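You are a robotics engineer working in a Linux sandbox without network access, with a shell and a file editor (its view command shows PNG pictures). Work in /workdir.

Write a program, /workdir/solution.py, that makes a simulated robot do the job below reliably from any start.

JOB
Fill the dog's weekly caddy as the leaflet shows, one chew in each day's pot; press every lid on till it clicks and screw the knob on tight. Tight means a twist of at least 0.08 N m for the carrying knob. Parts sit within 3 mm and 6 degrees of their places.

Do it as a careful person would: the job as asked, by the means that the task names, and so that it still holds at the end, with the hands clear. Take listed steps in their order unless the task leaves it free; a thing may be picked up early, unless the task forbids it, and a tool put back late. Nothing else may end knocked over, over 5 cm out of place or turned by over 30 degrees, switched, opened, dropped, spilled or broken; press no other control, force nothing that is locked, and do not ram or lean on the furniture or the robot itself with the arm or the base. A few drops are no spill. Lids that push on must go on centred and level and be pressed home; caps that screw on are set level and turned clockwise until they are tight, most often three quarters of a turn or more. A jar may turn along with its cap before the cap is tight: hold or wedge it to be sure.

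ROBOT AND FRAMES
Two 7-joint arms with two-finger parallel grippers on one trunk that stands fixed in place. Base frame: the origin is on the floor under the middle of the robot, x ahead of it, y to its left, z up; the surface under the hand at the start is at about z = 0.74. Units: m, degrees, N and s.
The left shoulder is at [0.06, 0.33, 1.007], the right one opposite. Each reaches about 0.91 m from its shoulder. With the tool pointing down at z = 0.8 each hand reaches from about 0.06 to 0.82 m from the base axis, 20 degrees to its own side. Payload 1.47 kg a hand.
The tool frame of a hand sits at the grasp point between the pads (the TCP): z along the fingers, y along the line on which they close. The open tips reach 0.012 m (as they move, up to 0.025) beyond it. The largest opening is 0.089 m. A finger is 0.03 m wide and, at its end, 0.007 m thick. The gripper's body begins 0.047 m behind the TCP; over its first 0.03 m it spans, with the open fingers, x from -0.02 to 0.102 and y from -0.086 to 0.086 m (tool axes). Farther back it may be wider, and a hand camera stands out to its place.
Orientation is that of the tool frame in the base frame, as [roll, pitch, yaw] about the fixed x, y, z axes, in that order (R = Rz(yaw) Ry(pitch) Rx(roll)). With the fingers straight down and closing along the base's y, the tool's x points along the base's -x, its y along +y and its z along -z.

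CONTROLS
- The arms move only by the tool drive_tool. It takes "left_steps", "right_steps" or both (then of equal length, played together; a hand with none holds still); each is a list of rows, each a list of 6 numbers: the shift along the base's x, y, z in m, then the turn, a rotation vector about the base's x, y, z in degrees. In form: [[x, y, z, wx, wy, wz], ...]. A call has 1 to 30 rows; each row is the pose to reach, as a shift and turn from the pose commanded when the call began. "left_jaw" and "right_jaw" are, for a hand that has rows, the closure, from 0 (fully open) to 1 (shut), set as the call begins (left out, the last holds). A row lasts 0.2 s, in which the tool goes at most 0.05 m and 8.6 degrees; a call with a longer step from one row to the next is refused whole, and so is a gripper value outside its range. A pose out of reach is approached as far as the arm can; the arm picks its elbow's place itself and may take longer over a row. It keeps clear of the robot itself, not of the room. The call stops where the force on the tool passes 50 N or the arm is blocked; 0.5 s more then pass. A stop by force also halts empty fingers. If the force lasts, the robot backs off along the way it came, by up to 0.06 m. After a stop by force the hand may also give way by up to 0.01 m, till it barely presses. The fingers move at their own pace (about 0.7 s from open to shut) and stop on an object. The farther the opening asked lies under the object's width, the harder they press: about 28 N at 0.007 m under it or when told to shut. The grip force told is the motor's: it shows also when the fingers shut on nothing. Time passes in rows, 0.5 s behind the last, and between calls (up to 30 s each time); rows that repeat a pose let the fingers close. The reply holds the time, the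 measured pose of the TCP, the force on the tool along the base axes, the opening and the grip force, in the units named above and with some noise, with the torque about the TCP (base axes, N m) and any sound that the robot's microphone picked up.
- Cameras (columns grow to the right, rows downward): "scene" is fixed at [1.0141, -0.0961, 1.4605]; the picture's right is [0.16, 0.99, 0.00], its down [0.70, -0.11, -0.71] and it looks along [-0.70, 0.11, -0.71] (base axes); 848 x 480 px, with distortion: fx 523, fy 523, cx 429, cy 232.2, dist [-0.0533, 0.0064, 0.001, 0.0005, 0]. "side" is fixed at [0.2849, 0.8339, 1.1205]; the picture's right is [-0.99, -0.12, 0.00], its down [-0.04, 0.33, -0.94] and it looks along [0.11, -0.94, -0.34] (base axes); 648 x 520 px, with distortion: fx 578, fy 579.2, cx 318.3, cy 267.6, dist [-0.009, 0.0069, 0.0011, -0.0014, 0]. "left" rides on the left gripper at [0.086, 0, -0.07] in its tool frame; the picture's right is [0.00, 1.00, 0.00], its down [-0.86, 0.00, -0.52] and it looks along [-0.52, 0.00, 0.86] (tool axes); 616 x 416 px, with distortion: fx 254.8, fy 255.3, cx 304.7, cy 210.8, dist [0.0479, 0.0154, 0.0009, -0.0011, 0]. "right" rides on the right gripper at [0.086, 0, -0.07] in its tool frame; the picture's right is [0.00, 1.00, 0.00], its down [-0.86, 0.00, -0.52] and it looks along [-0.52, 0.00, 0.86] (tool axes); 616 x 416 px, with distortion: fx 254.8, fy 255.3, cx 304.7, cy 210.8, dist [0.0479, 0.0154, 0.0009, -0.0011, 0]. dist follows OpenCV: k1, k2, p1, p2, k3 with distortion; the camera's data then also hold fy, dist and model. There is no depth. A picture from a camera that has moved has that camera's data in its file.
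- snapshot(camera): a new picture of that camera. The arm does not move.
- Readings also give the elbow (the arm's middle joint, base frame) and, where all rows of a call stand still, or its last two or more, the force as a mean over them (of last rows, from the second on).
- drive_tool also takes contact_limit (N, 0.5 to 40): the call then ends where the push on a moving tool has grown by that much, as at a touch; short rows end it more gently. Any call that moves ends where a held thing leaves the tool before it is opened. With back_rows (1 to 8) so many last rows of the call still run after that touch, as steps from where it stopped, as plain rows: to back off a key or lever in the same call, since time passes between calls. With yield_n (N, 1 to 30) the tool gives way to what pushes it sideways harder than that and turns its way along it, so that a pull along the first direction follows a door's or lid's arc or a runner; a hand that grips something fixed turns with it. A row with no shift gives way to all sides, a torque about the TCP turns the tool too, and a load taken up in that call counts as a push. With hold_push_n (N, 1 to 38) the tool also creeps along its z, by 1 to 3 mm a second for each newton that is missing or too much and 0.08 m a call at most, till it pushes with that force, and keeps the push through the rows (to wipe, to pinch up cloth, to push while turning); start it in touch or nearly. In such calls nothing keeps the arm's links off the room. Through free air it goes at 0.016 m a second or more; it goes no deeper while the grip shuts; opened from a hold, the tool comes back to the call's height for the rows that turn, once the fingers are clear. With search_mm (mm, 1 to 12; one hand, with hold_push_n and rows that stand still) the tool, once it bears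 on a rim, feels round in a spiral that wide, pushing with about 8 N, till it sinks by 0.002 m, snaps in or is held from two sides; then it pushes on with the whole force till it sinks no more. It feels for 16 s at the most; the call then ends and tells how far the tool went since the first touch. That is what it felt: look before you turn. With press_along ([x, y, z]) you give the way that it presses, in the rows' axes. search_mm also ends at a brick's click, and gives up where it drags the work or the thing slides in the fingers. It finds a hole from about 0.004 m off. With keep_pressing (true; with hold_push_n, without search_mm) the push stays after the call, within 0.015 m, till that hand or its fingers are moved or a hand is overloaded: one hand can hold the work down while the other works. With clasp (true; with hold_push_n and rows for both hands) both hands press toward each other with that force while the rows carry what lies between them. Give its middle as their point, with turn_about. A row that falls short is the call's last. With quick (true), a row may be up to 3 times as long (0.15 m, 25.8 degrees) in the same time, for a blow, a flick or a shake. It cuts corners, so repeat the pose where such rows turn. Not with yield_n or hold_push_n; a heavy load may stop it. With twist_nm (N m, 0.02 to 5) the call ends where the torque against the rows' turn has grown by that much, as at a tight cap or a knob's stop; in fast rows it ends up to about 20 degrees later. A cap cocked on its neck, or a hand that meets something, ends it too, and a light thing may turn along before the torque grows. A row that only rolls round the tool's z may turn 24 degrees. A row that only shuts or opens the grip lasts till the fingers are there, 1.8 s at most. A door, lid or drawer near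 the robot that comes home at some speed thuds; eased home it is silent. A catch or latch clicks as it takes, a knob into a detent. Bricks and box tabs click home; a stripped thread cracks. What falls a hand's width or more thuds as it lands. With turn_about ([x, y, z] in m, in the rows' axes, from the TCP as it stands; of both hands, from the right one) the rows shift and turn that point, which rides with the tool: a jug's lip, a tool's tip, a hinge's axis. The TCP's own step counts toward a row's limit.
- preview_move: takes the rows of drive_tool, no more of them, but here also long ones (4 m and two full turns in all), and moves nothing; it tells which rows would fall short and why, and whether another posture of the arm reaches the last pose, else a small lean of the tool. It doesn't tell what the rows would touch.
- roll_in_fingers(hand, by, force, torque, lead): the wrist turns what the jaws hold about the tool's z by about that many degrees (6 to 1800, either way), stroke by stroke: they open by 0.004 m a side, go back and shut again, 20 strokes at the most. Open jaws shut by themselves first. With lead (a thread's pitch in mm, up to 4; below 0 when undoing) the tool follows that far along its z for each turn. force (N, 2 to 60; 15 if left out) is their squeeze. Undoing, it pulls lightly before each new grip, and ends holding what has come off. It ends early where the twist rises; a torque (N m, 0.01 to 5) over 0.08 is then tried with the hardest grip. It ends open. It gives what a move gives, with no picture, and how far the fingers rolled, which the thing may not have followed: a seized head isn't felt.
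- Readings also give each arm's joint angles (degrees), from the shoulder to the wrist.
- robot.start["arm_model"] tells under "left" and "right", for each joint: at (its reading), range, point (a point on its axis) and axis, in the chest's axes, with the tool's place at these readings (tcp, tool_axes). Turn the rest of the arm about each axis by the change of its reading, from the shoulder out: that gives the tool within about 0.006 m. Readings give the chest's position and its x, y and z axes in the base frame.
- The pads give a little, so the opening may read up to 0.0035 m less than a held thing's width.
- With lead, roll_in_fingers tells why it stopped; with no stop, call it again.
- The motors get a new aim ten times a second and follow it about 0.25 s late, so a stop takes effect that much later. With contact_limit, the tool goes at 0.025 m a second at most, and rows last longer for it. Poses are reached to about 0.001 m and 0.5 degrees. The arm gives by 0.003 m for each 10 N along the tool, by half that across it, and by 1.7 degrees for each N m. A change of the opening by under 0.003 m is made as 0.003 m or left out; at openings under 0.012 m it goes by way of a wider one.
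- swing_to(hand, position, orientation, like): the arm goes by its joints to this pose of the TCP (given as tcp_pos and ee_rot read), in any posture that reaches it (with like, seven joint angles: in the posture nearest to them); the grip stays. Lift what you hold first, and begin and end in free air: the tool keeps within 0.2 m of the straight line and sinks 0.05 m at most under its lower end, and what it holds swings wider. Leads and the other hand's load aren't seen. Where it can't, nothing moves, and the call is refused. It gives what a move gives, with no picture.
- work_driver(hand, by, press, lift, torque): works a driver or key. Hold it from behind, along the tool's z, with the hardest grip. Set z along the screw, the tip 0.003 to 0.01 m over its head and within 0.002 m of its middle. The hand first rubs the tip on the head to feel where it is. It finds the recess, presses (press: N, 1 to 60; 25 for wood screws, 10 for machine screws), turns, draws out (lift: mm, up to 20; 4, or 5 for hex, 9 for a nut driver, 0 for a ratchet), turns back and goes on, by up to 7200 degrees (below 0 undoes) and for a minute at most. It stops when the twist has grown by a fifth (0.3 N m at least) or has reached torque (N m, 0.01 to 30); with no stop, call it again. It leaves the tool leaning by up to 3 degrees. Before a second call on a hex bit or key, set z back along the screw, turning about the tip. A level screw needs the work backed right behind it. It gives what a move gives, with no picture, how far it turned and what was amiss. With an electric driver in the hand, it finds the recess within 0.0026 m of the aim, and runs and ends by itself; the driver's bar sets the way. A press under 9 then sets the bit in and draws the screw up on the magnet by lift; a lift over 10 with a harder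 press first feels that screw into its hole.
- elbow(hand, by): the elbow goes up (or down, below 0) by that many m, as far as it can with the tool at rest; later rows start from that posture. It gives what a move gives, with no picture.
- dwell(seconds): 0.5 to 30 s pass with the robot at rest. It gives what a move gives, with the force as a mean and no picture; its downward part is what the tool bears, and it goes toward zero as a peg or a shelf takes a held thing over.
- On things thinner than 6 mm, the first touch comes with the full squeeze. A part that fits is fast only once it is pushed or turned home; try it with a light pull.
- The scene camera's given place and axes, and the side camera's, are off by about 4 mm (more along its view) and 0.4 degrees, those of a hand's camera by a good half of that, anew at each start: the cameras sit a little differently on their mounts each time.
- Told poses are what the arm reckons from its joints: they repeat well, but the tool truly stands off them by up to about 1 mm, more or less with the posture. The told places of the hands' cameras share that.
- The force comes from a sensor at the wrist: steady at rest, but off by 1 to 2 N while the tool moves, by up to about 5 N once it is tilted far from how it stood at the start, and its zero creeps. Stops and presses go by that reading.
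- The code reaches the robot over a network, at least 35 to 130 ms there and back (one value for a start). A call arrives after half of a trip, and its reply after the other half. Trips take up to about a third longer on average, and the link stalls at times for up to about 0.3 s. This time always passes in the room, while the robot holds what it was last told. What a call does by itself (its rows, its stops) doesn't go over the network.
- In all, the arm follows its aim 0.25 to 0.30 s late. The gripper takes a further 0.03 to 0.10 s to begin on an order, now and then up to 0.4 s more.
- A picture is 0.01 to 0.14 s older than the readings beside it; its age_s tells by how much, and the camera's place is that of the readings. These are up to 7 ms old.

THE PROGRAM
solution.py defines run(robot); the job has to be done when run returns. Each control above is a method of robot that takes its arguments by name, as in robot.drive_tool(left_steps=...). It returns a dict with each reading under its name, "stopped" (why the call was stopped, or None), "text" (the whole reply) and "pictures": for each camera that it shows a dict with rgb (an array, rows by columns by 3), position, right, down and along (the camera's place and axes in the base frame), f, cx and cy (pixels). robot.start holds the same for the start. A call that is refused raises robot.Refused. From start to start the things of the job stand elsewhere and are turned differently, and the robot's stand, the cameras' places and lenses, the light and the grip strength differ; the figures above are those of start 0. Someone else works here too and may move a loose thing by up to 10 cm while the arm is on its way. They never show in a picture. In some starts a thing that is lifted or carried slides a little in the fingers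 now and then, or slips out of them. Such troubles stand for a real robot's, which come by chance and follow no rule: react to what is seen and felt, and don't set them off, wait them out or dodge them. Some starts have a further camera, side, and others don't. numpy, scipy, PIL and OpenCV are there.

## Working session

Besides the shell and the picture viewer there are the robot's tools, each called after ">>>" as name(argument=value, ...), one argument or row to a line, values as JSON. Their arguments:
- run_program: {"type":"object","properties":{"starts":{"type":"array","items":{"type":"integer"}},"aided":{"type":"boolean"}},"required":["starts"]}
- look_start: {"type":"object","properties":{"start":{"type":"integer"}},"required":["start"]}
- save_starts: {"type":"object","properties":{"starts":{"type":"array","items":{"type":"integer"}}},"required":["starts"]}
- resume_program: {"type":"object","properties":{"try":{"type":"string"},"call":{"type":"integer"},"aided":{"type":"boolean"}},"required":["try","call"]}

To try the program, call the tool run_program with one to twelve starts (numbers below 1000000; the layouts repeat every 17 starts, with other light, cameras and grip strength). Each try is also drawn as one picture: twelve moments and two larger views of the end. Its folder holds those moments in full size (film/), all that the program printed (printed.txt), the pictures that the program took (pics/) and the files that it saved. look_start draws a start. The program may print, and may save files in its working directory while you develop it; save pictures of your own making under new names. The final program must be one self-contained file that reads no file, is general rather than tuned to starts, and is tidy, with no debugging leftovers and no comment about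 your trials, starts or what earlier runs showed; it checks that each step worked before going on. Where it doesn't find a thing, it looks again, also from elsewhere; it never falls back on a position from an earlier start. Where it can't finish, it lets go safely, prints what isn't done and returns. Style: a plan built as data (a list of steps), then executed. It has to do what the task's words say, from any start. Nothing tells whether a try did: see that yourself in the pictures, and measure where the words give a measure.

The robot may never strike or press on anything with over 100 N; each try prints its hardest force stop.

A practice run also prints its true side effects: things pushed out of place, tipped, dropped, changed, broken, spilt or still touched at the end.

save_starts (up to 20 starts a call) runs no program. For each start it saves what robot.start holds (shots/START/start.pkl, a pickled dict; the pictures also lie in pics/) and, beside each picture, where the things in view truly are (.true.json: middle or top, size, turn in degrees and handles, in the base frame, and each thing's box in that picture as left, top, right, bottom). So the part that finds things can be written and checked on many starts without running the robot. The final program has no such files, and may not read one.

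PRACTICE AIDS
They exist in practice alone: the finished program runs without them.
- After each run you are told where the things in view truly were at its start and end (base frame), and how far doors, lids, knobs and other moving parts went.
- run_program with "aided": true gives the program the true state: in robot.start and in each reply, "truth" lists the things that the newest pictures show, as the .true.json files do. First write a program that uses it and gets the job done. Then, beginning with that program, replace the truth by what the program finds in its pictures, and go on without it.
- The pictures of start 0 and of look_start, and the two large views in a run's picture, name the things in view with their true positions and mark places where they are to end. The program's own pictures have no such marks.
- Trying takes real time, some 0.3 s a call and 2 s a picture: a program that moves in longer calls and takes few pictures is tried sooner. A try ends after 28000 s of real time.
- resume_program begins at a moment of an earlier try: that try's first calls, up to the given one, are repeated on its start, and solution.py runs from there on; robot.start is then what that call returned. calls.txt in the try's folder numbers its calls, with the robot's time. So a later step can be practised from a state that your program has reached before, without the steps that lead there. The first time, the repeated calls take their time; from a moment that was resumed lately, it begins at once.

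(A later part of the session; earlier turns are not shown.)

```bash
cd /workdir && cat src/c_hand.py src/d_grips.py
```

```text
# ---------------------------------------------------------------- the arms

FULL_OPENING = 0.0888
UPPER_ARM, FOREARM, FOREARM_KINK, WRIST_BACK, WRIST_ASIDE = 0.2977, 0.3512, 12.75, 0.247, 0.076
ARM_SPAN, ARM_FOLD = UPPER_ARM + FOREARM, 0.145
CAMERA_AT = np.array([0.086, 0.0, -0.07])
TRAVEL_H = 0.125


class Setback(Exception):
    """A step did not go as planned."""


class Impossible(Exception):
    """A step cannot be done, however often it is tried."""


def tool_rot(facing, lean=0.0):
    """Fingers down and the camera looking toward `facing`; `lean` tips it about the closing line."""
    return turn(UP, facing) @ TOOL_DOWN @ turn([0, 1, 0], lean)


def tip_reach(opening):
    """How far the finger tips stand out beyond the TCP; the fingers ride on 55 mm links."""
    return np.sqrt(0.055 ** 2 - (opening / 2 - 0.0089) ** 2) - 0.03


def facing_of(rot):
    return heading(-(swing(rot[:, 2], -UP) @ rot)[:, 0])


class Hand:
    """One arm with its gripper and camera."""

    def __init__(self, robot, side):
        self.robot, self.side = robot, side
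        self.sign = 1 if side == "left" else -1
        self.reply = robot.start
        self.shoulder = np.array(robot.start["chest position"]) + robot.start["arm_model"][side]["point"][0]
        self.other_shoulder = self.shoulder * [1, -1, 1]
        self.mount = Pose(np.zeros(3))
        self.bench = self.held = None
        self.sounds, self.bad_poses = [], []
        self.cramped = False

    def read(self, name):
        return self.reply[f"{self.side}_{name}"]

    @property
    def pose(self):
        return Pose(np.array(self.read("tcp_pos"), float),
                    Rotation.from_euler("xyz", self.read("ee_rot"), degrees=True).as_matrix())

    @property
    def opening(self):
        return self.read("grip_width")

    def bearing(self, pos):
        return heading(pos - self.shoulder)

    def winding(self, pose):
        """The wrist's turn, 0 to 360; both ends have the camera on the shoulder's side."""
        return (facing_of(pose.rot) - self.bearing(pose.pos)) % 360

    def stretch(self, pose):
        """The distance from the shoulder to the wrist, and the wrist's bend with the elbow up."""
        arm = pose.pos - WRIST_BACK * pose.axis - self.shoulder
        along = arm @ pose.axis
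        across = np.linalg.norm(arm - along * pose.axis) - WRIST_ASIDE
        span = np.hypot(along, across)
        slope = np.arccos(np.clip((span ** 2 + FOREARM ** 2 - UPPER_ARM ** 2) / (2 * span * FOREARM), -1, 1))
        return span, np.degrees(np.arctan2(across, along) - slope) - FOREARM_KINK

    def spare_reach(self, pose):
        span = self.stretch(pose)[0]
        crowding = flat_distance(pose.apply([[0, 0, -WRIST_BACK], CAMERA_AT]), self.other_shoulder) - [0.15, 0.11]
        return min(ARM_SPAN - span, span - ARM_FOLD, *crowding)

    def can_reach(self, pose, spare=0.012):
        return self.spare_reach(pose) > spare and 25 <= self.winding(pose) <= 335

    def strain(self, pose):
        """A cost for poses near the end of the reach, with a straight wrist, or like one that went wrong."""
        wrist = pose.pos - WRIST_BACK * pose.axis
        alike = sum(pose.is_near(bad, 0.06, 14) + (np.linalg.norm(bad.pos - WRIST_BACK * bad.axis - wrist) < 0.04)
                    for bad in self.bad_poses)
        return 60 * max(0, 0.03 - self.spare_reach(pose)) + 0.15 * max(0, 24 - self.stretch(pose)[1]) + alike

    @property
    def is_flipped(self):
        """Whether the wrist has turned over, which shortens the reach."""
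        angles = self.read("joint angles")
        return abs(angles[4]) > 110 or angles[5] < 0

    def within_reach(self, pose, spare=0.015):
        """The pose, drawn toward the shoulder or away from it as far as is needed to reach it."""
        inward = level(self.bearing(pose.pos)) * np.sign(0.45 - flat_distance(pose.pos, self.shoulder))
        for _ in range(100):
            if self.spare_reach(pose) > spare:
                break
            pose = pose.shifted(0.004 * inward)
        return pose

    def note(self, reply):
        self.reply = reply
        if reply.get("heard"):
            self.sounds.append(str(reply["heard"]))
        return reply["stopped"]

    def drive(self, rows, opening=None, **limits):
        """Plays rows that count from the pose last commanded; returns why they stopped, if they did."""
        order = {f"{self.side}_steps": [[float(v) for v in row] for row in rows]}
        if opening is not None:
            order[f"{self.side}_jaw"] = float(np.clip(1 - opening / FULL_OPENING, 0, 1))
        return self.note(self.robot.drive_tool(**order, **limits))

    def shift(self, by, step=0.03, rest=0, **options):
        count = max(1, int(np.ceil(np.linalg.norm(by) / step)))
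        return self.drive([np.r_[by * min(1, (i + 1) / count), 0, 0, 0] for i in range(count + rest)], **options)

    def set_opening(self, opening):
        self.drive([np.zeros(6)] * 3, opening)

    def path(self, goals, step):
        """Poses through the goals, a row apart, turning the way that the wrist's range allows."""
        start, poses = self.pose, []
        joint = 180 + self.sign * self.read("joint angles")[6]
        wound = joint + wrap(self.winding(start) - joint)
        for goal in goals:
            spin = self.winding(goal) - wound + wrap(self.bearing(goal.pos) - self.bearing(start.pos))
            tilts = [Rotation.from_matrix(swing(-UP, p.axis)).as_rotvec(degrees=True) for p in (start, goal)]
            count = int(np.ceil(max(1, np.linalg.norm(goal.pos - start.pos) / step,
                                    np.hypot(spin, 1.3 * np.linalg.norm(tilts[1] - tilts[0])) / 7.5)))
            for t in np.arange(1, count + 1) / count:
                rot = turn((1 - t) * tilts[0] + t * tilts[1], 1) @ tool_rot(facing_of(start.rot) + t * spin)
                poses.append(Pose((1 - t) * start.pos + t * goal.pos, rot))
            start, wound = goal, self.winding(goal)
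        return poses

    def move(self, *goals, step=0.04, rest=1, **options):
        """Goes through the goals; returns why it stopped, if it did."""
        start = self.pose
        poses = self.path(goals, step)
        poses += poses[-1:] * rest
        for first in range(0, len(poses), 22):
            part = poses[first:first + 22]
            stopped = self.drive([np.r_[p.pos - start.pos, Rotation.from_matrix(p.rot @ start.rot.T)
                                        .as_rotvec(degrees=True)] for p in part], **options)
            if stopped:
                return stopped
            start = part[-1]
        return None

    def go(self, *goals, **options):
        """A move through free air that has to arrive."""
        for _ in range(2):
            stopped = self.move(*goals, **options)
            if stopped:
                raise Setback(f"the {self.side} hand was {stopped}")
            if self.pose.is_near(goals[-1], 0.0025, 2):
                return
            goals = goals[-1:]
        if not self.pose.is_near(goals[-1], 0.004, 3):
            self.bad_poses.append(goals[-1])
            self.cramped = True
            raise Setback(f"the {self.side} hand fell short of its goal")

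    def travel(self, goal, **options):
        """Up, across above the caddy, and down to the goal."""
        if self.is_flipped and angle_between(self.pose.axis, -UP) < 15:
            self.straighten()
        here, clear = self.pose, TABLE_Z + TRAVEL_H
        over = [self.within_reach(p.at_height(clear), 0.005) for p in (here, goal) if p.pos[2] < clear - 0.005]
        self.go(*over, goal, **options)

    def camera_over(self, point, height, facing, ahead=0.3):
        """A pose with the camera `height` above the point and `ahead` times that before it."""
        rot = tool_rot(facing)
        return self.within_reach(Pose(point + height * (UP - ahead * level(facing)) - rot @ CAMERA_AT, rot))

    def inward(self, point, winding=90):
        """The facing that has the camera on the side of the robot's middle."""
        return self.bearing(point) + self.sign * winding

    @property
    def home(self):
        spot = np.array([0.32, self.sign * 0.58, TABLE_Z + 0.25])
        return Pose(spot, tool_rot(self.inward(spot)))

    def park(self):
        if np.linalg.norm(self.pose.pos - self.home.pos) > 0.02:
            self.travel(self.home, step=0.048)
            if abs(self.read("joint angles")[2]) > 60:
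                self.straighten()

    def straighten(self):
        """Goes to the parking place and there swings the elbow upright and the wrist well within its range."""
        here, home = self.pose, self.home
        self.move(here.at_height(max(here.pos[2], home.pos[2] - 0.08)), Pose(home.pos, here.rot), step=0.048)
        like = [float(-self.sign * self.bearing(home.pos)), -35, 0, 135, 0, 80, -90]
        angles = Rotation.from_matrix(home.rot).as_euler("xyz", degrees=True)
        self.note(self.robot.swing_to(hand=self.side, position=home.pos.tolist(),
                                      orientation=angles.tolist(), like=like))
        self.cramped = False

    def back_off(self, by, **options):
        self.shift(-by * self.pose.axis, 0.015, **options)

    def touch(self, goal, beyond=0.004):
        """Feels down to the goal and a little beyond; returns how far above it something was met."""
        self.move(goal.shifted(-beyond * UP), step=0.003, contact_limit=5)
        return self.pose.pos[2] - goal.pos[2]

    def is_holding(self):
        return self.held is not None and abs(self.opening - self.held.kind.width) < 0.0045

    def look(self):
        view = View(self.robot.snapshot(camera=self.side)["pictures"][self.side], self.mount)
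        hide_fingers(view, self.pose, self.opening)
        measure_tones(view, self.bench)
        return view


# ---------------------------------------------------------------- choosing how to hold a part

FINGER_HALF = 0.015
JAW_PLAY = 0.014
LEAST_BITE = 0.0038
SMALL_LEANS = (0, 6, -6, 12, -12)
LARGE_LEANS = (20, -20, 28, -28, 36, -36, 44, -44)


@dataclass
class Seat:
    """Where a part is to go: its pose, the facings that suit, and what stands near."""
    pose: Pose
    facings: np.ndarray
    obstacles: np.ndarray


@dataclass
class Grip:
    """The tool's poses for taking a part and for setting it on its seat."""
    cost: float
    pick: Pose
    place: Pose
    seat: Seat


def finger_points(opening):
    half, tip = opening / 2, tip_reach(opening)
    return np.concatenate([box(np.linspace(-FINGER_HALF, FINGER_HALF, 7), side * (half + np.array([0, thick])),
                               [tip - back]) for side in (-1, 1) for back, thick in
                           ((0, 0.007), (0.01, 0.009), (0.02, 0.015), (0.04, 0.025))])


def body_points(opening):
    links = box((-0.02, 0.02), np.linspace(-1, 1, 5) * (opening / 2 + 0.042), (-0.047, -0.08))
    camera = box((0.06, 0.105), (-0.03, 0, 0.03), (-0.047, -0.11))
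    return np.concatenate([links, camera, circle(0.052, -0.085, 12), circle(0.052, -0.2, 12)])


def column(pos, radius, top):
    return [pos[0], pos[1], radius, top]


def obstacles_of(caddy, parts, pots=()):
    """Upright cylinders (x, y, radius, top) round the caddy, the given pots and the loose parts."""
    table = caddy.pos[2]
    columns = [column(caddy.pos, BASE_R + 0.008, table + BASE_H), column(caddy.pos, POST_R, table + STUD_H)]
    columns += [column(caddy.apply(pot_offset(day)), LID.width / 2, table + RIM_H + 0.004) for day in pots]
    for part in parts:
        points = part.pose.apply(part.kind.points)
        columns.append(column(part.pose.pos, flat_distance(points, part.pose.pos).max(), points[:, 2].max()))
    return np.array(columns)


def clearance(points, obstacles):
    beside = flat_distance(points[:, None], obstacles[:, :3]) - obstacles[:, 2]
    return np.maximum(beside, points[:, 2:] - obstacles[:, 3]).min()


def holds(hand, kind, seat, lean, picking=False):
    """The tool's poses that hold a part on that seat with this lean, each with its cost."""
    found, opening, bench = [], kind.width + JAW_PLAY, hand.bench
    fingers, body = np.r_[finger_points(opening), finger_points(kind.width)], body_points(opening)
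    for facing in seat.facings:
        rot = tool_rot(facing, lean)
        tool = seat.pose @ Pose((kind.height / 2 - kind.bite) * UP - tip_reach(kind.width) * rot[:, 2], rot)
        tilt = angle_between(tool.axis, -UP)
        if tilt > 50:
            continue
        points = tool.apply(fingers)
        floor = bench.ground(points, -0.004) + 0.001
        back = max(0.0, (floor - points[:, 2]).max() / -tool.axis[2])
        tool = tool.shifted(-back * tool.axis)
        if back > (kind.bite - LEAST_BITE if picking else 0.007):
            continue
        if not (hand.can_reach(tool) and hand.can_reach(tool.at_height(TABLE_Z + TRAVEL_H), 0.004)):
            continue
        housing = tool.apply(body)
        gap = min(clearance(tool.apply(fingers), seat.obstacles), clearance(housing, seat.obstacles) - 0.005,
                  (housing[:, 2] - bench.ground(housing)).min() - 0.008, bench.leaflet_gap(housing) + 0.005)
        if gap > 0.001:
            cost = (400 * max(0, 0.012 - gap) + 500 * back + hand.strain(tool)
                    + 0.02 * max(0, abs(hand.winding(tool) - 180) - 110 + tilt) + 0.02 * tilt)
            found.append((cost, tool))
    return found


def any_facing(kind):
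    return np.arange(0, 360, 90 if kind.is_chew else 15)


def best_grip(hand, part, others, seats, leans):
    """The cheapest way for this hand to take the part to one of the seats; None if there is none."""
    source = Seat(part.pose, any_facing(part.kind), obstacles_of(hand.bench.caddy, others, DAYS))
    best, wound = None, hand.winding(hand.pose)
    for lean in leans:
        if best and best.cost < 0.15 * abs(lean):
            break
        picks = holds(hand, part.kind, source, lean, picking=True)
        places = [(seat, *place) for seat in seats for place in holds(hand, part.kind, seat, lean)] if picks else []
        for (pick_cost, pick), (seat, place_cost, place) in product(picks, places):
            turning = abs(hand.winding(pick) - wound) / 2 + abs(hand.winding(place) - hand.winding(pick))
            cost = pick_cost + place_cost + 0.15 * abs(lean) + 0.003 * turning
            if best is None or cost < best.cost:
                best = Grip(cost, pick, place, seat)
    return best


def final_seat(caddy, kind, day):
    """A chew's seat is above its pot's floor, where the fingers have to let go."""
    if kind is KNOB:
        return Seat(caddy @ Pose((STUD_H + kind.height / 2 - 0.0035) * UP), any_facing(kind),
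                    obstacles_of(caddy, [], DAYS)[2:])
    if kind is LID:
        across = heading(pot_offset(day)) + 90
        return Seat(caddy @ Pose(pot_offset(day) + LID_SEAT * UP),
                    across + np.array([0, 15, -15, 30, -30, 180, 195, 165, 210, 150]),
                    obstacles_of(caddy, [], [other for other in DAYS if other != day]))
    return Seat(caddy @ Pose(pot_offset(day)), any_facing(kind), obstacles_of(caddy, []))


def free_seats(hand, taker, part, others):
    """Free spots on the board, near the part, from which the taker can get at it easily."""
    kind, caddy = part.kind, hand.bench.caddy
    spots = hand.bench.board.apply(box(np.arange(-0.12, 0.09, 0.02), np.arange(-0.28, 0.29, 0.02), [kind.height / 2]))
    obstacles = obstacles_of(caddy, others, DAYS)
    room = (flat_distance(spots[:, None], obstacles[:, :3]) - obstacles[:, 2]).min(1)
    reach = np.array([min(h.spare_reach(Pose(spot + 0.03 * UP, TOOL_DOWN)) for h in (hand, taker)) for spot in spots])
    cost = (flat_distance(spots, part.pose.pos) + 10 * np.maximum(0, 0.055 - room) + 10 * np.maximum(0, 0.06 - reach)
            + 3 * np.maximum(0, 0.33 - spots[:, 0]))
    return [Seat(Pose(spots[i], caddy.rot), np.arange(0, 360, 90 if kind.is_chew else 30), obstacles)
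            for i in np.argsort(cost)[:3] if room[i] > kind.width / 2 + 0.005]


def ease_of_seating(hand, kind, day):
    """The cost of this hand's best hold at a part's final seat."""
    seat = final_seat(hand.bench.caddy, kind, day)
    return min((cost + 0.15 * abs(lean) for lean in SMALL_LEANS for cost, _ in holds(hand, kind, seat, lean)),
               default=np.inf)


def fingertip(point, facing, lean, opening):
    """The tool's pose that has the middle of the finger ends, or their lower edge if it leans, on the point."""
    rot = tool_rot(facing, lean)
    return Pose(point - rot @ [-FINGER_HALF * np.sign(lean), 0, tip_reach(opening)], rot)


def best_touch(hand, point, leans, opening, spin=0.0):
    """The handiest way to lay the finger ends on the point and turn by `spin` there: facing and lean."""
    options, wound = [], hand.winding(hand.pose)
    for (rank, lean), winding in product(enumerate(leans), range(75, 300, 15)):
        facing = hand.bearing(point) + winding
        tools = [fingertip(point, facing + by, lean, opening) for by in (0, spin)]
        if (all(hand.can_reach(tool) for tool in tools + [tools[0].at_height(TABLE_Z + TRAVEL_H)])
                and min(hand.bench.leaflet_gap(tool.apply(body_points(opening))) for tool in tools) > 0):
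            cost = (rank + sum(map(hand.strain, tools)) + 0.003 * abs(winding - wound)
                    + 0.02 * max(0, abs(winding + spin / 2 - 180) + abs(spin) / 2 - 110 + abs(lean)))
            options.append((cost, facing, lean))
    if not options:
        raise Setback(f"the {hand.side} hand cannot reach the spot")
    return min(options)[1:]


def best_view(hand, point, height):
    """The handiest pose that has the camera straight above the point."""
    def cost(pose):
        return (100 * flat_distance(pose.apply(CAMERA_AT), point) + hand.strain(pose)
                + 100 * max(0, 0.01 - hand.bench.leaflet_gap(pose.apply(body_points(0.03))))
                + 0.01 * abs(hand.winding(pose) - hand.winding(hand.pose)))

    return min((hand.camera_over(point, height, hand.bearing(point) + winding, 0.03)
                for winding in range(60, 301, 15)), key=cost)
```

```bash
cd /workdir && sed -n 1,330p src/e_job.py
```

```text
# ---------------------------------------------------------------- the job

SQUEEZE = 0.007
HOVER = 0.05
ATTEMPTS = 8
PRESS_OPENING, PRESS_FORCES = 0.030, (20, 29, 38)
KNOB_PITCH, KNOB_TOP_H = 1.25, 0.094
TWIST_AIMED_AT, TWIST_ENOUGH = 0.18, 0.12
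SWEEPS = (((0.02, 0.24), 0.27, 0.0, 0.5),  # where across the board, how high, margin round it, least score
          ((0.12, 0.36), 0.22, 0.05, 0.42),
          ((0.0, 0.2, 0.42), 0.33, 0.12, 0.35))
STILL = [np.zeros(6)]


class Job:
    """What is known of the table, and the things that the hands can do on it."""

    def __init__(self, robot):
        self.robot = robot
        self.hands = [Hand(robot, side) for side in ("left", "right")]
        self.hand = self.hands[0]
        self.parts, self.closed = [], []
        self.tries, self.last_look = 0, None
        self.let_fall = self.knob_started = False

    def use(self, hand):
        for other in self.hands:
            if other is not hand:
                other.park()
        self.hand = hand

    # -------- looking

    def picture(self, camera):
        return View(self.robot.snapshot(camera=camera)["pictures"][camera])

    def find_caddy(self):
        """The caddy's rough pose from the fixed camera or, failing that, from the hands' cameras too."""
        views = [self.picture("scene")]
        for hand in self.hands:
            caddy = spot_caddy(views)
            if caddy is not None:
                return caddy
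            self.use(hand)
            hand.travel(hand.camera_over(np.array([0.52, 0.05 * hand.sign, TABLE_Z]), 0.35, hand.sign * 90, 0))
            views.append(self.picture(hand.side))
        caddy = spot_caddy(views)
        if caddy is None:
            raise Setback("the caddy was not found")
        return caddy

    def survey(self, _):
        """Finds the caddy, learns how each camera sits on its hand, and takes stock of the parts."""
        caddy = None if self.tries else spot_caddy([View(p) for p in self.robot.start["pictures"].values()])
        for hand in self.hands:
            hand.straighten()
        caddy, self.parts = caddy or self.find_caddy(), []
        for hand in self.hands:
            self.use(hand)
            hand.bench = Bench(caddy)
            centre, views = caddy.pos + RIM_H * UP, []
            for winding, height, aside in ((230, 0.17, 0.05), (150, 0.15, -0.05), (70, 0.16, 0.04)):
                facing = hand.inward(centre, winding)
                hand.travel(hand.camera_over(centre + aside * level(facing + 90), height, facing, 0.25), step=0.048)
                views.append(hand.look())
            sweep = self.sweep(0)
            hand.mount, exact, share = calibrate(views + sweep[:1], caddy)
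            trace("calibrated", hand.side, exact, hand.mount, share)  #dev
            if share < 0.6:
                raise Setback("the caddy's pots could not be made out")
            hand.bench = Bench(exact)
            for view in sweep:
                view.pose = view.told @ hand.mount
                measure_tones(view, hand.bench)
                self.take_stock(view)
        trace("stock", [(p.kind.name[:5], p.pose.pos[:2]) for p in self.parts])  #dev

    def sweep(self, round_):
        """Pictures of the hand's half of the board from above."""
        hand, views = self.hand, []
        offsets, height = SWEEPS[round_][:2]
        for offset in offsets:
            spot = hand.bench.board.apply([0, hand.sign * offset, 0])
            hand.travel(hand.camera_over(spot, height, hand.sign * 90, 0), step=0.048)
            views.append(hand.look())
        return views

    def take_stock(self, view, margin=0.0, least=0.5):
        """Adds what the view shows to the known parts; returns those parts."""
        seen = []
        for part in sorted(spot_parts(view, self.hand.bench, margin), key=lambda p: -p.score):
            if part.score > least and all(flat_distance(part.pose.pos, p.pose.pos) > 0.016 for p in seen):
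                seen.append(part)
        for part in seen:
            known = [p for p in self.parts if flat_distance(part.pose.pos, p.pose.pos) < 0.016]
            if any(p.kind is not part.kind and p.score > part.score for p in known):
                continue
            for old in known:
                part.inherit(old)
            self.parts = [p for p in self.parts if p not in known] + [part]
        return [part for part in seen if part in self.parts]

    def search(self, kind):
        """The known parts of this kind; if there is none, looks again, more widely each time."""
        for round_, hand in [*product(range(len(SWEEPS)), self.hands), (None, None)]:
            found = [part for part in self.parts if part.kind is kind]
            if found:
                return found
            if hand is None:
                raise Impossible(f"no {kind.name} was found")
            self.use(hand)
            for view in self.sweep(round_):
                self.take_stock(view, *SWEEPS[round_][2:])

    def track_caddy(self, view):
        """The caddy's pose as this view has it; it has some play in its cleats."""
        known = self.hand.bench.caddy
        caddy = refit_caddy(view, known, self.closed)
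        trace("refit", caddy)  #dev
        if caddy is None:
            rough = spot_caddy([view, self.picture("scene")])
            caddy = rough and refit_caddy(view, rough, self.closed)
        if caddy is None:
            raise Setback("the caddy could not be made out")
        shift, spin = (caddy.pos - known.pos) * [1, 1, 0], heading(caddy.rot[:, 0]) - heading(known.rot[:, 0])
        for bench in (hand.bench for hand in self.hands):
            bench.caddy = Pose(bench.caddy.pos + shift, turn(UP, heading(bench.caddy.rot[:, 0]) + spin))
        if not caddy.is_near(known, 0.015, 12):
            raise Setback("the caddy has moved")
        return caddy

    def look_in_pot(self, step):
        """The pose of the chew in the step's pot (None if it is empty), and the pose that it should have."""
        hand = self.hand
        floor = hand.bench.caddy.apply(chew_seat(step.day).pos)
        hand.travel(best_view(hand, floor, 0.16), opening=0.0)
        view = hand.look()
        caddy = self.track_caddy(view)
        pose, share = locate_in_pot(view, caddy, step.day, step.kind)
        seat = caddy @ chew_seat(step.day)
        trace("INPOT", step.day, pose.pos - seat.pos, wrap(heading(pose.rot[:, 0]) - heading(seat.rot[:, 0]), 90), share, "true", true_offset(step))  #dev
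        return (pose if share > 0.6 else None), seat

    # -------- taking and carrying

    def choose(self, step):
        """The hand and the part that suit the step best, and the hand that can best seat that part."""
        def cost(hand, part):
            pos = part.pose.pos
            short = 0.03 - hand.spare_reach(Pose(pos + 0.05 * UP, TOOL_DOWN))
            return (min(ease[hand], 6) + min(9, 80 * max(0, short)) + 8 * max(0, -hand.sign * pos[1])
                    + flat_distance(pos, hand.bench.caddy.pos) + part.setbacks + 0.3 * (hand is not self.hand)
                    + 20 * part.balked.count(hand) - 10 * (part.taker is hand and part.setbacks < 2))

        parts = self.search(step.kind)
        ease = {hand: ease_of_seating(hand, step.kind, step.day) for hand in self.hands}
        return (*min(product(self.hands, parts), key=lambda pair: cost(*pair)), min(self.hands, key=ease.get))

    def plan_grip(self, part, step, taker):
        """A grip that takes the part to its place or, failing that, to a free spot to be taken up afresh."""
        hand, others = self.hand, [p for p in self.parts if p is not part]
        direct = best_grip(hand, part, others, [final_seat(hand.bench.caddy, step.kind, step.day)], SMALL_LEANS)
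        if direct and (direct.cost < 5 or part.taker is hand):
            return direct, True
        staged = best_grip(hand, part, others, free_seats(hand, taker, part, others), SMALL_LEANS + LARGE_LEANS)
        if direct and (not staged or direct.cost < staged.cost + 4):
            return direct, True
        if not staged:
            part.balked += (hand,)
            raise Setback(f"the {hand.side} hand has no way to grip the {part.kind.name}")
        return staged, False

    def find_again(self, part):
        """Looks at a part from above; returns it, as it lies now, and the view."""
        hand, kind, expected = self.hand, part.kind, part.pose.pos
        hand.travel(hand.camera_over(expected, 0.18, hand.inward(expected, 75), 0.1), step=0.048,
                    opening=kind.width + JAW_PLAY)
        view = hand.look()
        self.parts.remove(part)
        margin = max(0.0, abs(hand.bench.board.local(expected)[0]) - BOARD_HALF[0] - 0.025)
        near = [p for p in self.take_stock(view, margin, 0.45)
                if p.kind is kind and flat_distance(p.pose.pos, expected) < 0.03]
        if not near:
            raise Setback(f"the {kind.name} is no longer where it was")
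        found = min(near, key=lambda p: flat_distance(p.pose.pos, expected))
        found.inherit(part)
        found.setbacks += 1
        found.pose, share = locate([view], found, hand.bench)
        trace("above", kind.name, found.pose, share, compare(found))  #dev
        return found, view

    def approach(self, part, step, taker):
        """Looks at the part from above, then from just over the grip; returns it, exactly placed, and the grip."""
        hand = self.hand
        part, above = self.find_again(part)
        grip, direct = self.plan_grip(part, step, taker)
        for _ in range(3):
            hover = grip.pick.shifted(-HOVER * grip.pick.axis)
            hand.travel(hover)
            close = hand.look()
            pose, share = locate([above, close], part, hand.bench)
            trace("hover", part.kind.name, pose, share, compare(Part(part.kind, pose)))  #dev
            if share < 0.5:
                self.parts.remove(part)
                self.take_stock(close)
                raise Setback(f"the {part.kind.name} has moved")
            part.pose = pose
            grip, direct = self.plan_grip(part, step, taker)
            if hover.is_near(grip.pick.shifted(-HOVER * grip.pick.axis), 0.012, 35):
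                break
        else:
            hand.travel(grip.pick.shifted(-HOVER * grip.pick.axis))
        trace("grip", hand.side, direct, grip.cost, grip.pick, grip.place, hand.winding(grip.pick), hand.winding(grip.place))  #dev
        return part, grip, direct

    def close_on(self, part):
        """Shuts the fingers on the part and works out how it then sits between them."""
        hand, kind = self.hand, part.kind
        hand.set_opening(kind.width - SQUEEZE)
        lying = hand.pose.inverse() @ part.pose
        across = max((lying.rot[:, i] * sign for i in (0, 1) for sign in (1, -1)), key=lambda side: side[1])
        square = swing(across, np.array([0, 1, 0])) if kind.is_chew else swing(lying.axis, lying.axis * [1, 0, 1])
        hand.held = Part(kind, Pose(lying.pos * [1, 0, 1], square @ lying.rot))
        trace("closed", hand.opening, hand.read("grasp_force"), hand.read("force"), hand.held.pose)  #dev
        if not hand.is_holding():
            hand.set_opening(kind.width + JAW_PLAY)
            hand.held = None
            raise Setback(f"the fingers missed the {kind.name}")

    def pick(self, part, grip):
        hand = self.hand
        hand.go(*(grip.pick.shifted(-back * grip.pick.axis) for back in (HOVER - 0.01, 0.025)), step=0.02)
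        hand.move(grip.pick, step=0.005, contact_limit=5)
        if not hand.pose.is_near(grip.pick, 0.0025, 3):
            hand.bad_poses.append(grip.pick)
            raise Setback(f"the fingers met something before they were round the {part.kind.name}")
        self.close_on(part)
        self.parts.remove(part)
        hand.go(grip.pick.shifted(-0.015 * grip.pick.axis), step=0.008, rest=0)

    def aim(self, place, seat):
        """The tool's pose, near `place`, that has the held part upright on the seat."""
        held = self.hand.held.pose
        rot = swing(place.rot @ held.axis, UP) @ place.rot
        return Pose(seat - rot @ held.pos, rot)

    def let_go(self, wider=JAW_PLAY, back=0.03):
        hand = self.hand
        hand.set_opening(hand.held.kind.width + wider)
        hand.held = None
        hand.back_off(back)

    def set_down(self, place, seat, taker=None):
        """Stands the held part on a free spot of the board."""
        hand, tool = self.hand, self.aim(place, seat.pose.pos)
        hand.travel(tool.shifted(0.02 * UP))
        hand.touch(tool, 0.005)
        self.parts.append(Part(hand.held.kind, Pose((hand.pose @ hand.held.pose).pos), taker=taker))
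        self.let_go()

    def set_aside(self):
        """Finds a free spot for the held part and stands it there."""
        hand = self.hand
        part = Part(hand.held.kind, hand.pose @ hand.held.pose)
        lean = np.degrees(np.arctan2(hand.held.pose.axis[0], -hand.held.pose.axis[2]))
        options = [(cost + 0.003 * abs(hand.winding(place) - hand.winding(hand.pose)), place, seat)
                   for seat in free_seats(hand, hand, part, self.parts)
                   for cost, place in holds(hand, part.kind, seat, lean)]
        if not options:
            raise Setback(f"there is no room to put the {part.kind.name} down")
        self.set_down(*min(options, key=lambda option: option[0])[1:])

    def bring(self, step):
        """Fetches a part, by way of a free spot if need be; returns the tool's rough pose for seating it."""
        for _ in range(3):
            hand, part, taker = self.choose(step)
            self.use(hand)
            part, grip, direct = self.approach(part, step, taker)
            self.pick(part, grip)
            if direct:
                return grip.place
            self.set_down(grip.place, grip.seat, taker)
        raise Setback(f"no grip was found that brings the {step.kind.name} to its place")

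    def line_up(self, place, step):
        """Measures the held part and the caddy in one picture; returns the tool's pose for seating the part."""
        hand = self.hand
        hand.travel(place.at_height(max(TABLE_Z + TRAVEL_H, place.pos[2] + 0.025)))
        if not hand.is_holding():
            raise Setback(f"the {step.kind.name} has slipped out")
        view, expected = hand.look(), hand.held.pose
        pose, share = locate_held(view, hand.pose, hand.held)
        trace("held", pose, share, "prior", expected, "true", true_in_hand(hand), hand.opening)  #dev
        if share > 0.3 and pose.is_near(expected, 0.004 if step.kind.is_chew else 0.003, 8):
            hand.held.pose = Pose((pose.pos + expected.pos) / 2, expected.rot)
        elif self.tries < 3:
            raise Setback(f"the {step.kind.name} has slid in the fingers")
        elif share > 0.3:
            hand.held.pose = pose
        for piece in step.kind.pieces:
            hide(view, (hand.pose @ pose).apply(1.1 * piece))
        return self.aim(place, final_seat(self.track_caddy(view), step.kind, step.day).pose.pos)

    def seat(self, tool, within):
        """Lowers the held part onto its seat, and feels for the way in if it bears on a rim."""
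        hand = self.hand
        hand.go(tool.shifted(0.014 * UP), step=0.02)
        above = hand.touch(tool, 0.007)
        trace("touch", hand.pose.pos - tool.pos, hand.read("force"), hand.sounds)  #dev
        if above > within and hand.is_holding():
            hand.drive(3 * STILL, hold_push_n=9, search_mm=4)
            hand.drive(3 * STILL, hold_push_n=1)
            above = hand.pose.pos[2] - tool.pos[2]
            trace("search", hand.pose.pos - tool.pos, hand.pose, hand.read("force"), hand.sounds)  #dev
        if above > within + 0.002 or not hand.is_holding():
            raise Setback(f"the {hand.held.kind.name} did not go onto its seat")

    def lay_fingers_on(self, point, leans, opening, spin=0.0):
        """Lowers the finger ends onto the point; returns how far above it they met something."""
        hand = self.hand
        tool = fingertip(point, *best_touch(hand, point, leans, opening, spin), opening)
        hand.travel(tool.shifted(0.012 * UP), opening=opening)
        above = hand.touch(tool)
        trace("laid", tool, hand.pose.pos - tool.pos, hand.read("force"), hand.read("joint angles"))  #dev
        return above

    # -------- chews
```

```bash
cd /workdir && sed -n 330,570p src/e_job.py; cat src/x_dev.py; cat mock.py
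```

```text
    def fill(self, step):
        """Lets a chew down into its pot as far as the rim lets the fingers go, and sees that it is there."""
        if self.let_fall and self.look_in_pot(step)[0]:
            return
        self.let_fall = False
        tool = self.line_up(self.bring(step), step)
        hand = self.hand
        tool = tool.shifted((TABLE_Z + RIM_H + 0.001 - tool.apply(finger_points(step.kind.width))[:, 2].min()) * UP)
        hand.go(tool.shifted(0.02 * UP), step=0.02)
        if hand.touch(tool, 0.0) > 0.004 or not hand.is_holding():
            raise Setback(f"the {step.kind.name} did not go into the pot")
        self.let_fall = True
        self.let_go(0.006, 0.02)
        self.last_look = self.look_in_pot(step)
        if not self.last_look[0]:
            self.let_fall = False
            raise Setback(f"the {step.kind.name} is not in the pot")

    def square_up(self, step, leeway=1.0):
        """Slides and turns the chew, under a finger's corner, till it sits square in the middle of its pot."""
        look, self.last_look = self.last_look, None
        if not look:
            self.use(min(self.hands, key=lambda h: ease_of_seating(h, step.kind, step.day) + 2 * (h is not self.hand)))
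        for allowed in (leeway, max(leeway, 1.2), 1.6, 2, 2):
            (pose, seat), look = look or self.look_in_pot(step), None
            if not pose:
                raise Setback(f"the {step.kind.name} cannot be seen in its pot")
            shift, spin = seat.pos - pose.pos, wrap(heading(seat.rot[:, 0]) - heading(pose.rot[:, 0]), 90)
            if np.linalg.norm(shift) < 0.001 * allowed and abs(spin) < 1.5 + allowed:
                return
            self.nudge(pose.pos + step.kind.height / 2 * UP, shift, spin)
        raise Setback(f"the {step.kind.name} does not stay square in its pot")

    def recheck(self, step):
        """Squares the chew again if pressing the other lids has jolted it."""
        self.square_up(step, 1.6)

    def nudge(self, top, shift, spin):
        hand = self.hand
        if self.lay_fingers_on(top + shift / 2, (42, 35), 0.0, spin) < 0.003:
            turns = int(abs(spin) // 6) + 1
            stages = [(0, 0, 1), (0, 0, 1), (0.5, 0, 1), (1, 0, 1), *((1, (i + 1) / turns, 1) for i in range(turns)),
                      (1, 1, 1), (1, 1, 1), (1, 1, 0), (1, 1, -2), (1, 1, -6)]
            hand.drive([np.r_[moved * shift - 0.002 * pressed * UP, 0, 0, turned * spin]
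                        for moved, turned, pressed in stages], turn_about=(top - hand.pose.pos).tolist())

    # -------- lids

    def close(self, step):
        """Sets a lid on its pot and presses it till it clicks; a lid that doesn't is taken up and set again."""
        place = self.bring(step)
        hand = self.hand
        for _ in range(3):
            tool = self.line_up(place, step)
            lid = Part(LID, Pose((tool @ hand.held.pose).pos))
            hand.sounds.clear()
            self.seat(tool, 0.003)
            self.let_go(0.008, 0.018)
            if "snap" in hand.sounds or self.press_home(lid) or self.stays_on(lid, place):
                self.closed.append(step.day)
                trace("RESULT", step.day, hand.sounds)  #dev
                return
        raise Setback("the lid does not click on")

    def press(self, force):
        self.hand.drive(5 * STILL, hold_push_n=force, press_along=[0, 0, -1], yield_n=2)
        trace("press", force, self.hand.pose, self.hand.read("force"), self.hand.opening, self.hand.sounds)  #dev

    def press_home(self, lid):
        """Presses on a level lid, harder each time, and eases off; returns whether it clicked."""
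        hand, top = self.hand, lid.pose.pos + LID.height / 2 * UP
        if abs(self.lay_fingers_on(top, (0, 8, -8, 16, -16), PRESS_OPENING)) < 0.0035:
            for force in PRESS_FORCES:
                if "snap" not in hand.sounds:
                    self.press(force)
            if "snap" not in hand.sounds:
                self.press(3)
                hand.shift(-0.024 * UP, 0.002, contact_limit=40)
                trace("press hard", hand.pose, hand.read("force"), hand.opening, hand.sounds, hand.reply["stopped"])  #dev
            self.press(2)
        hand.move(hand.pose.shifted(0.02 * UP), step=0.007, rest=0)
        return "snap" in hand.sounds

    def stays_on(self, lid, place):
        """Tries the lid with a light pull; if it comes off, it stays in the fingers."""
        hand = self.hand
        tool = place.shifted((lid.pose.pos - place.apply([0, 0, tip_reach(LID.width)])) * [1, 1, 0])
        hand.travel(tool.shifted(0.02 * UP), opening=LID.width + JAW_PLAY)
        hand.touch(tool, 0.0)
        self.close_on(lid)
        before = hand.read("force")[2]
        for _ in range(4):
            hand.shift(0.0012 * UP, rest=2)
            trace("pull", hand.pose, hand.read("force"), before)  #dev
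            if before - hand.read("force")[2] > 3:
                self.let_go()
                return True
        return False

    # -------- the knob

    def start_knob(self, step):
        """Stands the knob on the stud."""
        tool = self.line_up(self.bring(step), step)
        self.seat(tool, 0.002)
        self.hand.set_opening(KNOB.width + JAW_PLAY)
        self.hand.held = None

    def over_stud(self, top, winding):
        """The tool's pose for turning the knob when its top is at this height."""
        stud = self.hand.bench.caddy.pos
        return Pose(np.r_[stud[:2], top - KNOB.bite + 0.002 + tip_reach(KNOB.width)],
                    tool_rot(self.hand.bearing(stud) + winding))

    def run_down(self):
        """Rolls the knob down its thread till the twist rises."""
        hand, top = self.hand, TABLE_Z + STUD_H + KNOB.height - 0.0035
        for _ in range(9):
            hand.go(self.over_stud(top, 180), opening=KNOB.width + JAW_PLAY)
            stopped = hand.note(self.robot.roll_in_fingers(hand=hand.side, by=360, force=20, torque=0.06,
                                                           lead=KNOB_PITCH))
            trace("rolled", hand.pose, hand.reply.get("fingers rolled"), stopped, hand.read("torque"), hand.opening)  #dev
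            if stopped:
                return
            top = max(top - KNOB_PITCH / 1000, TABLE_Z + KNOB_TOP_H)

    def tighten(self):
        """Turns the knob in small steps till the wrist bears the twist; bears down if the caddy turns along."""
        hand = self.hand
        hand.go(self.over_stud(TABLE_Z + KNOB_TOP_H, 220), opening=KNOB.width + JAW_PLAY)
        hand.drive(3 * STILL)
        idle = hand.read("torque")[2]
        hand.set_opening(KNOB.width - SQUEEZE)
        if abs(hand.opening - KNOB.width) > 0.004:
            raise Setback("the knob is not on the stud")
        for count in range(22):
            hand.drive([[0, 0, 0, 0, 0, -1.5]] * 3, **({"hold_push_n": 12} if count >= 16 else {}))
            twist = hand.read("torque")[2] - idle
            trace("twist", count, twist, hand.pose, hand.read("force"))  #dev
            if twist >= TWIST_AIMED_AT:
                break
        hand.set_opening(KNOB.width + JAW_PLAY)
        hand.back_off(0.025)
        return twist

    def screw(self, step):
        """Screws the knob on, and feels that it has gone all the way down."""
        if not self.knob_started:
            self.start_knob(step)
            self.knob_started = True
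        self.run_down()
        twist = self.tighten()
        above = self.lay_fingers_on(self.hand.bench.caddy.pos + KNOB_TOP_H * UP, (0,), 0.015)
        self.hand.back_off(0.03)
        trace("RESULT knob", twist, above)  #dev
        if twist < TWIST_ENOUGH or abs(above) > 0.0025:
            raise Setback(f"the knob is not tight: twist {twist:.2f} N m, {1000 * above:.0f} mm short of its seat")

    # -------- carrying out the plan

    def recover(self):
        """Brings the working hand, empty, into free air."""
        hand = self.hand
        if hand.held and not hand.is_holding():
            self.parts.append(Part(hand.held.kind, hand.pose @ hand.held.pose, 0.0))
            self.let_fall, hand.held = True, None
        if hand.pose.pos[2] < TABLE_Z + TRAVEL_H - 0.01:
            hand.back_off(0.04)
        if hand.cramped:
            hand.straighten()
        if hand.held:
            self.set_aside()

    def attempt(self, step):
        """Carries the step out, trying again after setbacks; returns why it failed, if it did."""
        trouble, self.let_fall = None, False
        for self.tries in range(ATTEMPTS):
            try:
                if trouble or self.hand.held:
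                    self.recover()
                return step.action(self, step)
            except (Setback, self.robot.Refused, ValueError) as setback:
                trouble = setback
                trace("SETBACK", step, repr(setback))  #dev
                if isinstance(setback, ValueError): import traceback; trace(traceback.format_exc())  #dev
            except Impossible as reason:
                return reason
        return trouble

    def stand_clear(self, _):
        self.recover()
        for hand in self.hands:
            hand.park()


@dataclass(eq=False)
class Step:
    """One thing to do, with the earlier steps that have to have worked."""
    title: str
    action: object
    kind: Kind = None
    day: str = None
    needs: tuple = ()

    def __str__(self):  #dev
        return self.title  #dev


LEAFLET = {JOINT: ("Mon", "Thu", "Sat"), PROBIOTIC: ("Tue", "Fri"), SALMON: ("Wed", "Sun")}


def build_plan():
    survey = Step("find the caddy and the parts", Job.survey)
    fills = [Step(f"put a {kind.name} in the {day} pot", Job.fill, kind, day, (survey,))
             for kind, days in LEAFLET.items() for day in days]
    plan = [survey]
    for fill in fills:
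        plan += [fill, Step(f"square up the {fill.day} chew", Job.square_up, fill.kind, fill.day, (fill,))]
    for fill in sorted(fills, key=lambda step: DAYS.index(step.day)):
        plan += [Step(f"check the {fill.day} chew", Job.recheck, fill.kind, fill.day, (fill,)),
                 Step(f"press a lid on the {fill.day} pot", Job.close, LID, fill.day, (fill,))]
    return [*plan, Step("screw the knob on tight", Job.screw, KNOB, needs=(survey,)),
            Step("take the hands clear", Job.stand_clear)]


def run(robot):
    robot = watched(robot)  #dev
    job, done = Job(robot), []
    for step in build_plan():
        trace("STEP", step)  #dev
        trouble = job.attempt(step) if all(need in done for need in step.needs) else "an earlier step failed"
        if trouble:
            print(f"Not done: {step.title} ({trouble})")
        else:
            done.append(step)


# ---- development only
import pickle as _pk
_log = open("log.txt", "w")
_W = None
def _fmt(x):
    if isinstance(x, Pose):
        r = Rotation.from_matrix(x.rot)
        ax = x.axis
        return f"<{np.round(x.pos*1000,1).tolist()} ax{np.round(np.degrees(np.arcsin(np.clip(ax[:2],-1,1))),1).tolist()} h{heading(x.rot[:,0]):.1f}>"
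    if isinstance(x, np.ndarray): return str(np.round(x*1000, 1).tolist())
    if isinstance(x, (float, np.floating)): return f"{x:.4g}"
    if isinstance(x, (list, tuple)): return "[" + " ".join(_fmt(y) for y in x) + "]"
    return str(x)
def trace(*a):
    print(f"[{_W.calls} {_W.time:.0f}s p{_W.pics}]", *[_fmt(x) for x in a], file=_log, flush=True)
class _Watched:
    def __init__(s, robot):
        s.r = robot; s.start = robot.start; s.Refused = robot.Refused; s.calls = 0; s.pics = 0; s.time = 0.0
        s.truth = robot.start.get("truth") or []; s.state = {}
        s.caddy = None
        s.meta = open("meta.pkl", "wb"); s.full = open("replies.txt", "w")
    def __getattr__(s, name):
        f = getattr(s.r, name)
        def call(**k):
            r = f(**k); s.calls += 1; s.time = r.get("time", s.time)
            if name == "snapshot":
                s.pics += 1; s.truth = r.get("truth") or []
                _pk.dump(dict(n=s.pics, call=s.calls, side=k["camera"], state=dict(s.state), truth=s.truth), s.meta); s.meta.flush()
            else:
                s.state.update({a: b for a, b in r.items() if a.startswith(("left_", "right_"))})
                side = k.get("hand") or ("left" if "left_steps" in k else "right")
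                print(s.calls, name, side, {a: b for a, b in k.items() if "steps" not in a}, *[r.get(f"{side}_{q}") for q in ("tcp_pos", "ee_rot", "force", "torque", "grip_width", "grasp_force", "joint angles")], r.get("stopped"), r.get("heard"), file=s.full, flush=True)
                if r.get("heard") or (r.get("stopped") and "as much as was asked" not in r["stopped"]): trace("NOTE", name, r.get("stopped"), r.get("heard"))
            return r
        return call
def watched(robot):
    global _W
    _W = _Watched(robot); return _W
def _near(kind, pos):
    m = [t for t in _W.truth if kind.name in t["name"]]
    return min(m, key=lambda t: np.linalg.norm(np.array(t["centre"]) - pos)) if m else None
def compare(part):
    t = _near(part.kind, part.pose.pos)
    return t and ["err", part.pose.pos - t["centre"], "tilt", t["tilt"], "yaw", t["yaw"]]
def true_in_hand(hand):
    t = _near(hand.held.kind, hand.pose.pos)
    return t and [hand.pose.local(t["centre"]), "tilt", t["tilt"], "yaw", t["yaw"]]
def true_offset(step):
    cs = [t for t in _W.start.get("truth") or [] if "caddy" in t["name"]]
    if not cs: return None
    c = np.array(cs[0]["centre"]); c[2] = TABLE_Z
    if "board" in cs[0]["name"]: c[0] += 0.04
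    pos = c + (pot_offset(step.day) if step.day else 0.08 * UP)
    t = _near(step.kind, pos)
    return t and [np.r_[t["centre"][:2] - pos[:2], t["centre"][2]], "tilt", t["tilt"], "yaw", t["yaw"], [(u["centre"], u["yaw"]) for u in _W.truth if "caddy" in u["name"] and "board" not in u["name"]]]
"""kinematic mock with perfect vision: checks plan logic / python errors on the 17 layouts"""
import sys,os,pickle,time,numpy as np
sys.path.insert(0,'/workdir')
from tr import truth
os.makedirs('/tmp/mock',exist_ok=True); src=open('/workdir/solution.py').read(); st0=pickle.load(open('/workdir/shots/0/start.pkl','rb')); os.chdir('/tmp/mock')
def one(s,fault=None,seed=0):
    G={'__name__':'sol'}; import types; m=types.ModuleType('sol'); sys.modules['sol']=m; G=m.__dict__; exec(compile(src,'solution.py','exec'),G); globals().update({k:v for k,v in G.items() if not k.startswith('__')})
    rng=np.random.default_rng(seed+s); cc,th=truth(s); caddy=Pose(np.r_[cc,TABLE_Z]); bench=Bench(caddy); parts=[]
    for t in th:
        k=[k for k in KINDS if k.name in t['name']][0]; c=np.array(t['centre']); rot=turn(UP,t['yaw'])
        if k is LID and t['tilt']>5:
            l=bench.board.local(c); way=np.array([np.sign(l[0]),0,0]) if abs(l[0])-0.16>abs(l[1])-0.32 else np.array([0,np.sign(l[1]),0])
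            rot=turn(np.cross(UP,way),t['tilt'])
        if k is KNOB and t['tilt']>5: rot=turn(level(40+40*seed),73)
        parts.append(Part(k,Pose(c,rot)))
    class R:
        Refused=type('Refused',(Exception,),{}); start=st0
        def __init__(r):
            r.s={k:v for k,v in st0.items() if k!='pictures'}; r.held={}; r.t=0; r.turns=0; r.notes=[]; r.touched=None
        def pose(r,h): return Pose(np.array(r.s[h+'_tcp_pos']),Rotation.from_euler('xyz',r.s[h+'_ee_rot'],degrees=True).as_matrix())
        def put(r,h,p):
            H=Hand(r,h); r.s[h+'_tcp_pos']=list(p.pos); r.s[h+'_ee_rot']=list(Rotation.from_matrix(p.rot).as_euler('xyz',degrees=True))
            r.s[h+'_joint angles']=[0]*5+[H.stretch(p)[1],H.sign*(H.winding(p)-180)]; r.minbend=min(getattr(r,'minbend',99),H.stretch(p)[1])
            if H.spare_reach(p)<0: r.notes.append(f'reach{H.spare_reach(p):.3f}')
            if h in r.held: r.held[h][0].pose=p@r.held[h][1]
        def out(r,**k): return dict(dict(r.s,stopped=None,time=r.t,heard=None),**k)
        def drive_tool(r,**k):
            h='left' if 'left_steps' in k else 'right'; rows=np.array(k[h+'_steps']); p=r.pose(h); assert len(rows)<=30,len(rows)
            d=np.diff(np.r_[np.zeros((1,6)),rows],axis=0); assert np.linalg.norm(d[:,:3],axis=1).max()<=0.05
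            rr=Rotation.from_rotvec(np.r_[np.zeros((1,3)),rows[:,3:]],degrees=True); assert np.degrees((rr[1:]*rr[:-1].inv()).magnitude()).max()<=8.6
            r.t+=0.2*len(rows)+0.7; heard=None
            if h+'_jaw' in k:
                op=FULL_OPENING*(1-k[h+'_jaw']); tip=p.apply([0,0,0.022]); near=[q for q in parts if np.linalg.norm(q.pose.pos-tip)<0.014 and op<q.kind.width]
                if near: r.held[h]=(near[0],p.inverse()@near[0].pose); op=near[0].kind.width
                elif h in r.held:
                    q=r.held.pop(h)[0]
                    if q.kind.is_chew and flat_distance(q.pose.pos,caddy.pos)<0.08: q.pose=Pose(np.r_[q.pose.pos[:2]+rng.normal(0,0.002,2),0.778],turn(UP,rng.normal(0,15)))
                r.s[h+'_grip_width']=op
            a=np.array(k.get('turn_about',[0,0,0])); rot=turn(rows[-1,3:],1)
            if 'turn_about' in k:
                q=min(parts,key=lambda q:np.linalg.norm(q.pose.pos-p.pos-a)); q.pose=Pose(q.pose.pos+rows[-1,:3]*[1,1,0],rot@q.pose.rot)
            new=Pose(p.pos+a-rot@a+rows[-1,:3],rot@p.rot)
            if 'contact_limit' in k and rows[-1,2]<0 and flat_distance(new.pos,caddy.pos)<0.1 and not(h in r.held and r.held[h][0].kind.is_chew): new=new.shifted(UP*(0.007 if h in r.held else 0.004))
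            r.put(h,new)
            if fault=='slip' and h in r.held and np.linalg.norm(rows[-1,:3])>0.08 and rng.random()<0.25:
                q=r.held.pop(h)[0]; q.pose=Pose(np.r_[p.pos[:2]+rng.normal(0,0.01,2),TABLE_Z+BOARD_H+q.kind.height/2]); r.s[h+'_grip_width']-=0.007
                return r.out(stopped='the held thing left the tool')
            if k.get('hold_push_n',0)>25 and (fault!='nosnap' or rng.random()<0.3): heard='snap'
            r.s[h+'_torque']=[0,0,r.s[h+'_torque'][2]+0.03 if h in r.held and rows[-1,5]==-1.5 else 0]
            return r.out(heard=heard)
        def swing_to(r,hand,position,orientation,like): r.put(hand,Pose(np.array(position),Rotation.from_euler('xyz',orientation,degrees=True).as_matrix())); return r.out()
        def roll_in_fingers(r,**k): r.turns+=1; r.t+=28; return r.out(stopped='twist' if r.turns>5 else None)
        def snapshot(r,camera):
            pic=dict(st0['pictures'][camera])
            if camera!='scene': pic['position']=r.pose(camera).apply(CAMERA_AT)
            return dict(pictures={camera:pic})
    robot=R(); near=lambda pos,k: min((q for q in parts if q.kind is k),key=lambda q:np.linalg.norm(q.pose.pos-pos))
    def inpot(v,c,day,k):
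        seat=c@chew_seat(day); q=near(seat.pos,k); return q.pose,float(np.linalg.norm(q.pose.pos-seat.pos)<0.012)
    G.update(spot_caddy=lambda v:caddy,calibrate=lambda v,c:(Pose(np.zeros(3)),caddy,1.0),measure_tones=lambda *a:None,hide_fingers=lambda *a:None,
        spot_parts=lambda v,b,*a,**k:[Part(q.kind,Pose(q.pose.pos)) for q in parts if flat_distance(q.pose.pos,v.pose.pos)<1.1*(v.pose.pos[2]-0.75) and flat_distance(q.pose.pos,caddy.pos)>0.1],
        locate=lambda vs,p,b:(near(p.pose.pos,p.kind).pose,1.0),locate_held=lambda v,t,p:(copy(p.pose),1.0),refit_caddy=lambda v,c,cl:caddy,locate_in_pot=inpot)
    t0=time.time(); G['run'](robot); log=open('log.txt').read()
    ok=sum(flat_distance(q.pose.pos,caddy.pos)<0.07 for q in parts)
    print(s,'placed',ok,'t',round(robot.t),'cpu',round(time.time()-t0),'staged',log.count(' False '),'L/R',log.count('grip left'),log.count('grip right'),'bend',round(robot.minbend),robot.notes,[l.split('SETBACK')[1][:90] for l in log.splitlines() if 'SETBACK' in l][:4])
    if 'Traceback' in log: print(log[log.index('Traceback'):][:1200])
if __name__=='__main__':
    for s in (eval(sys.argv[1]) if len(sys.argv)>1 else range(17)): one(s,*sys.argv[2:3])
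```

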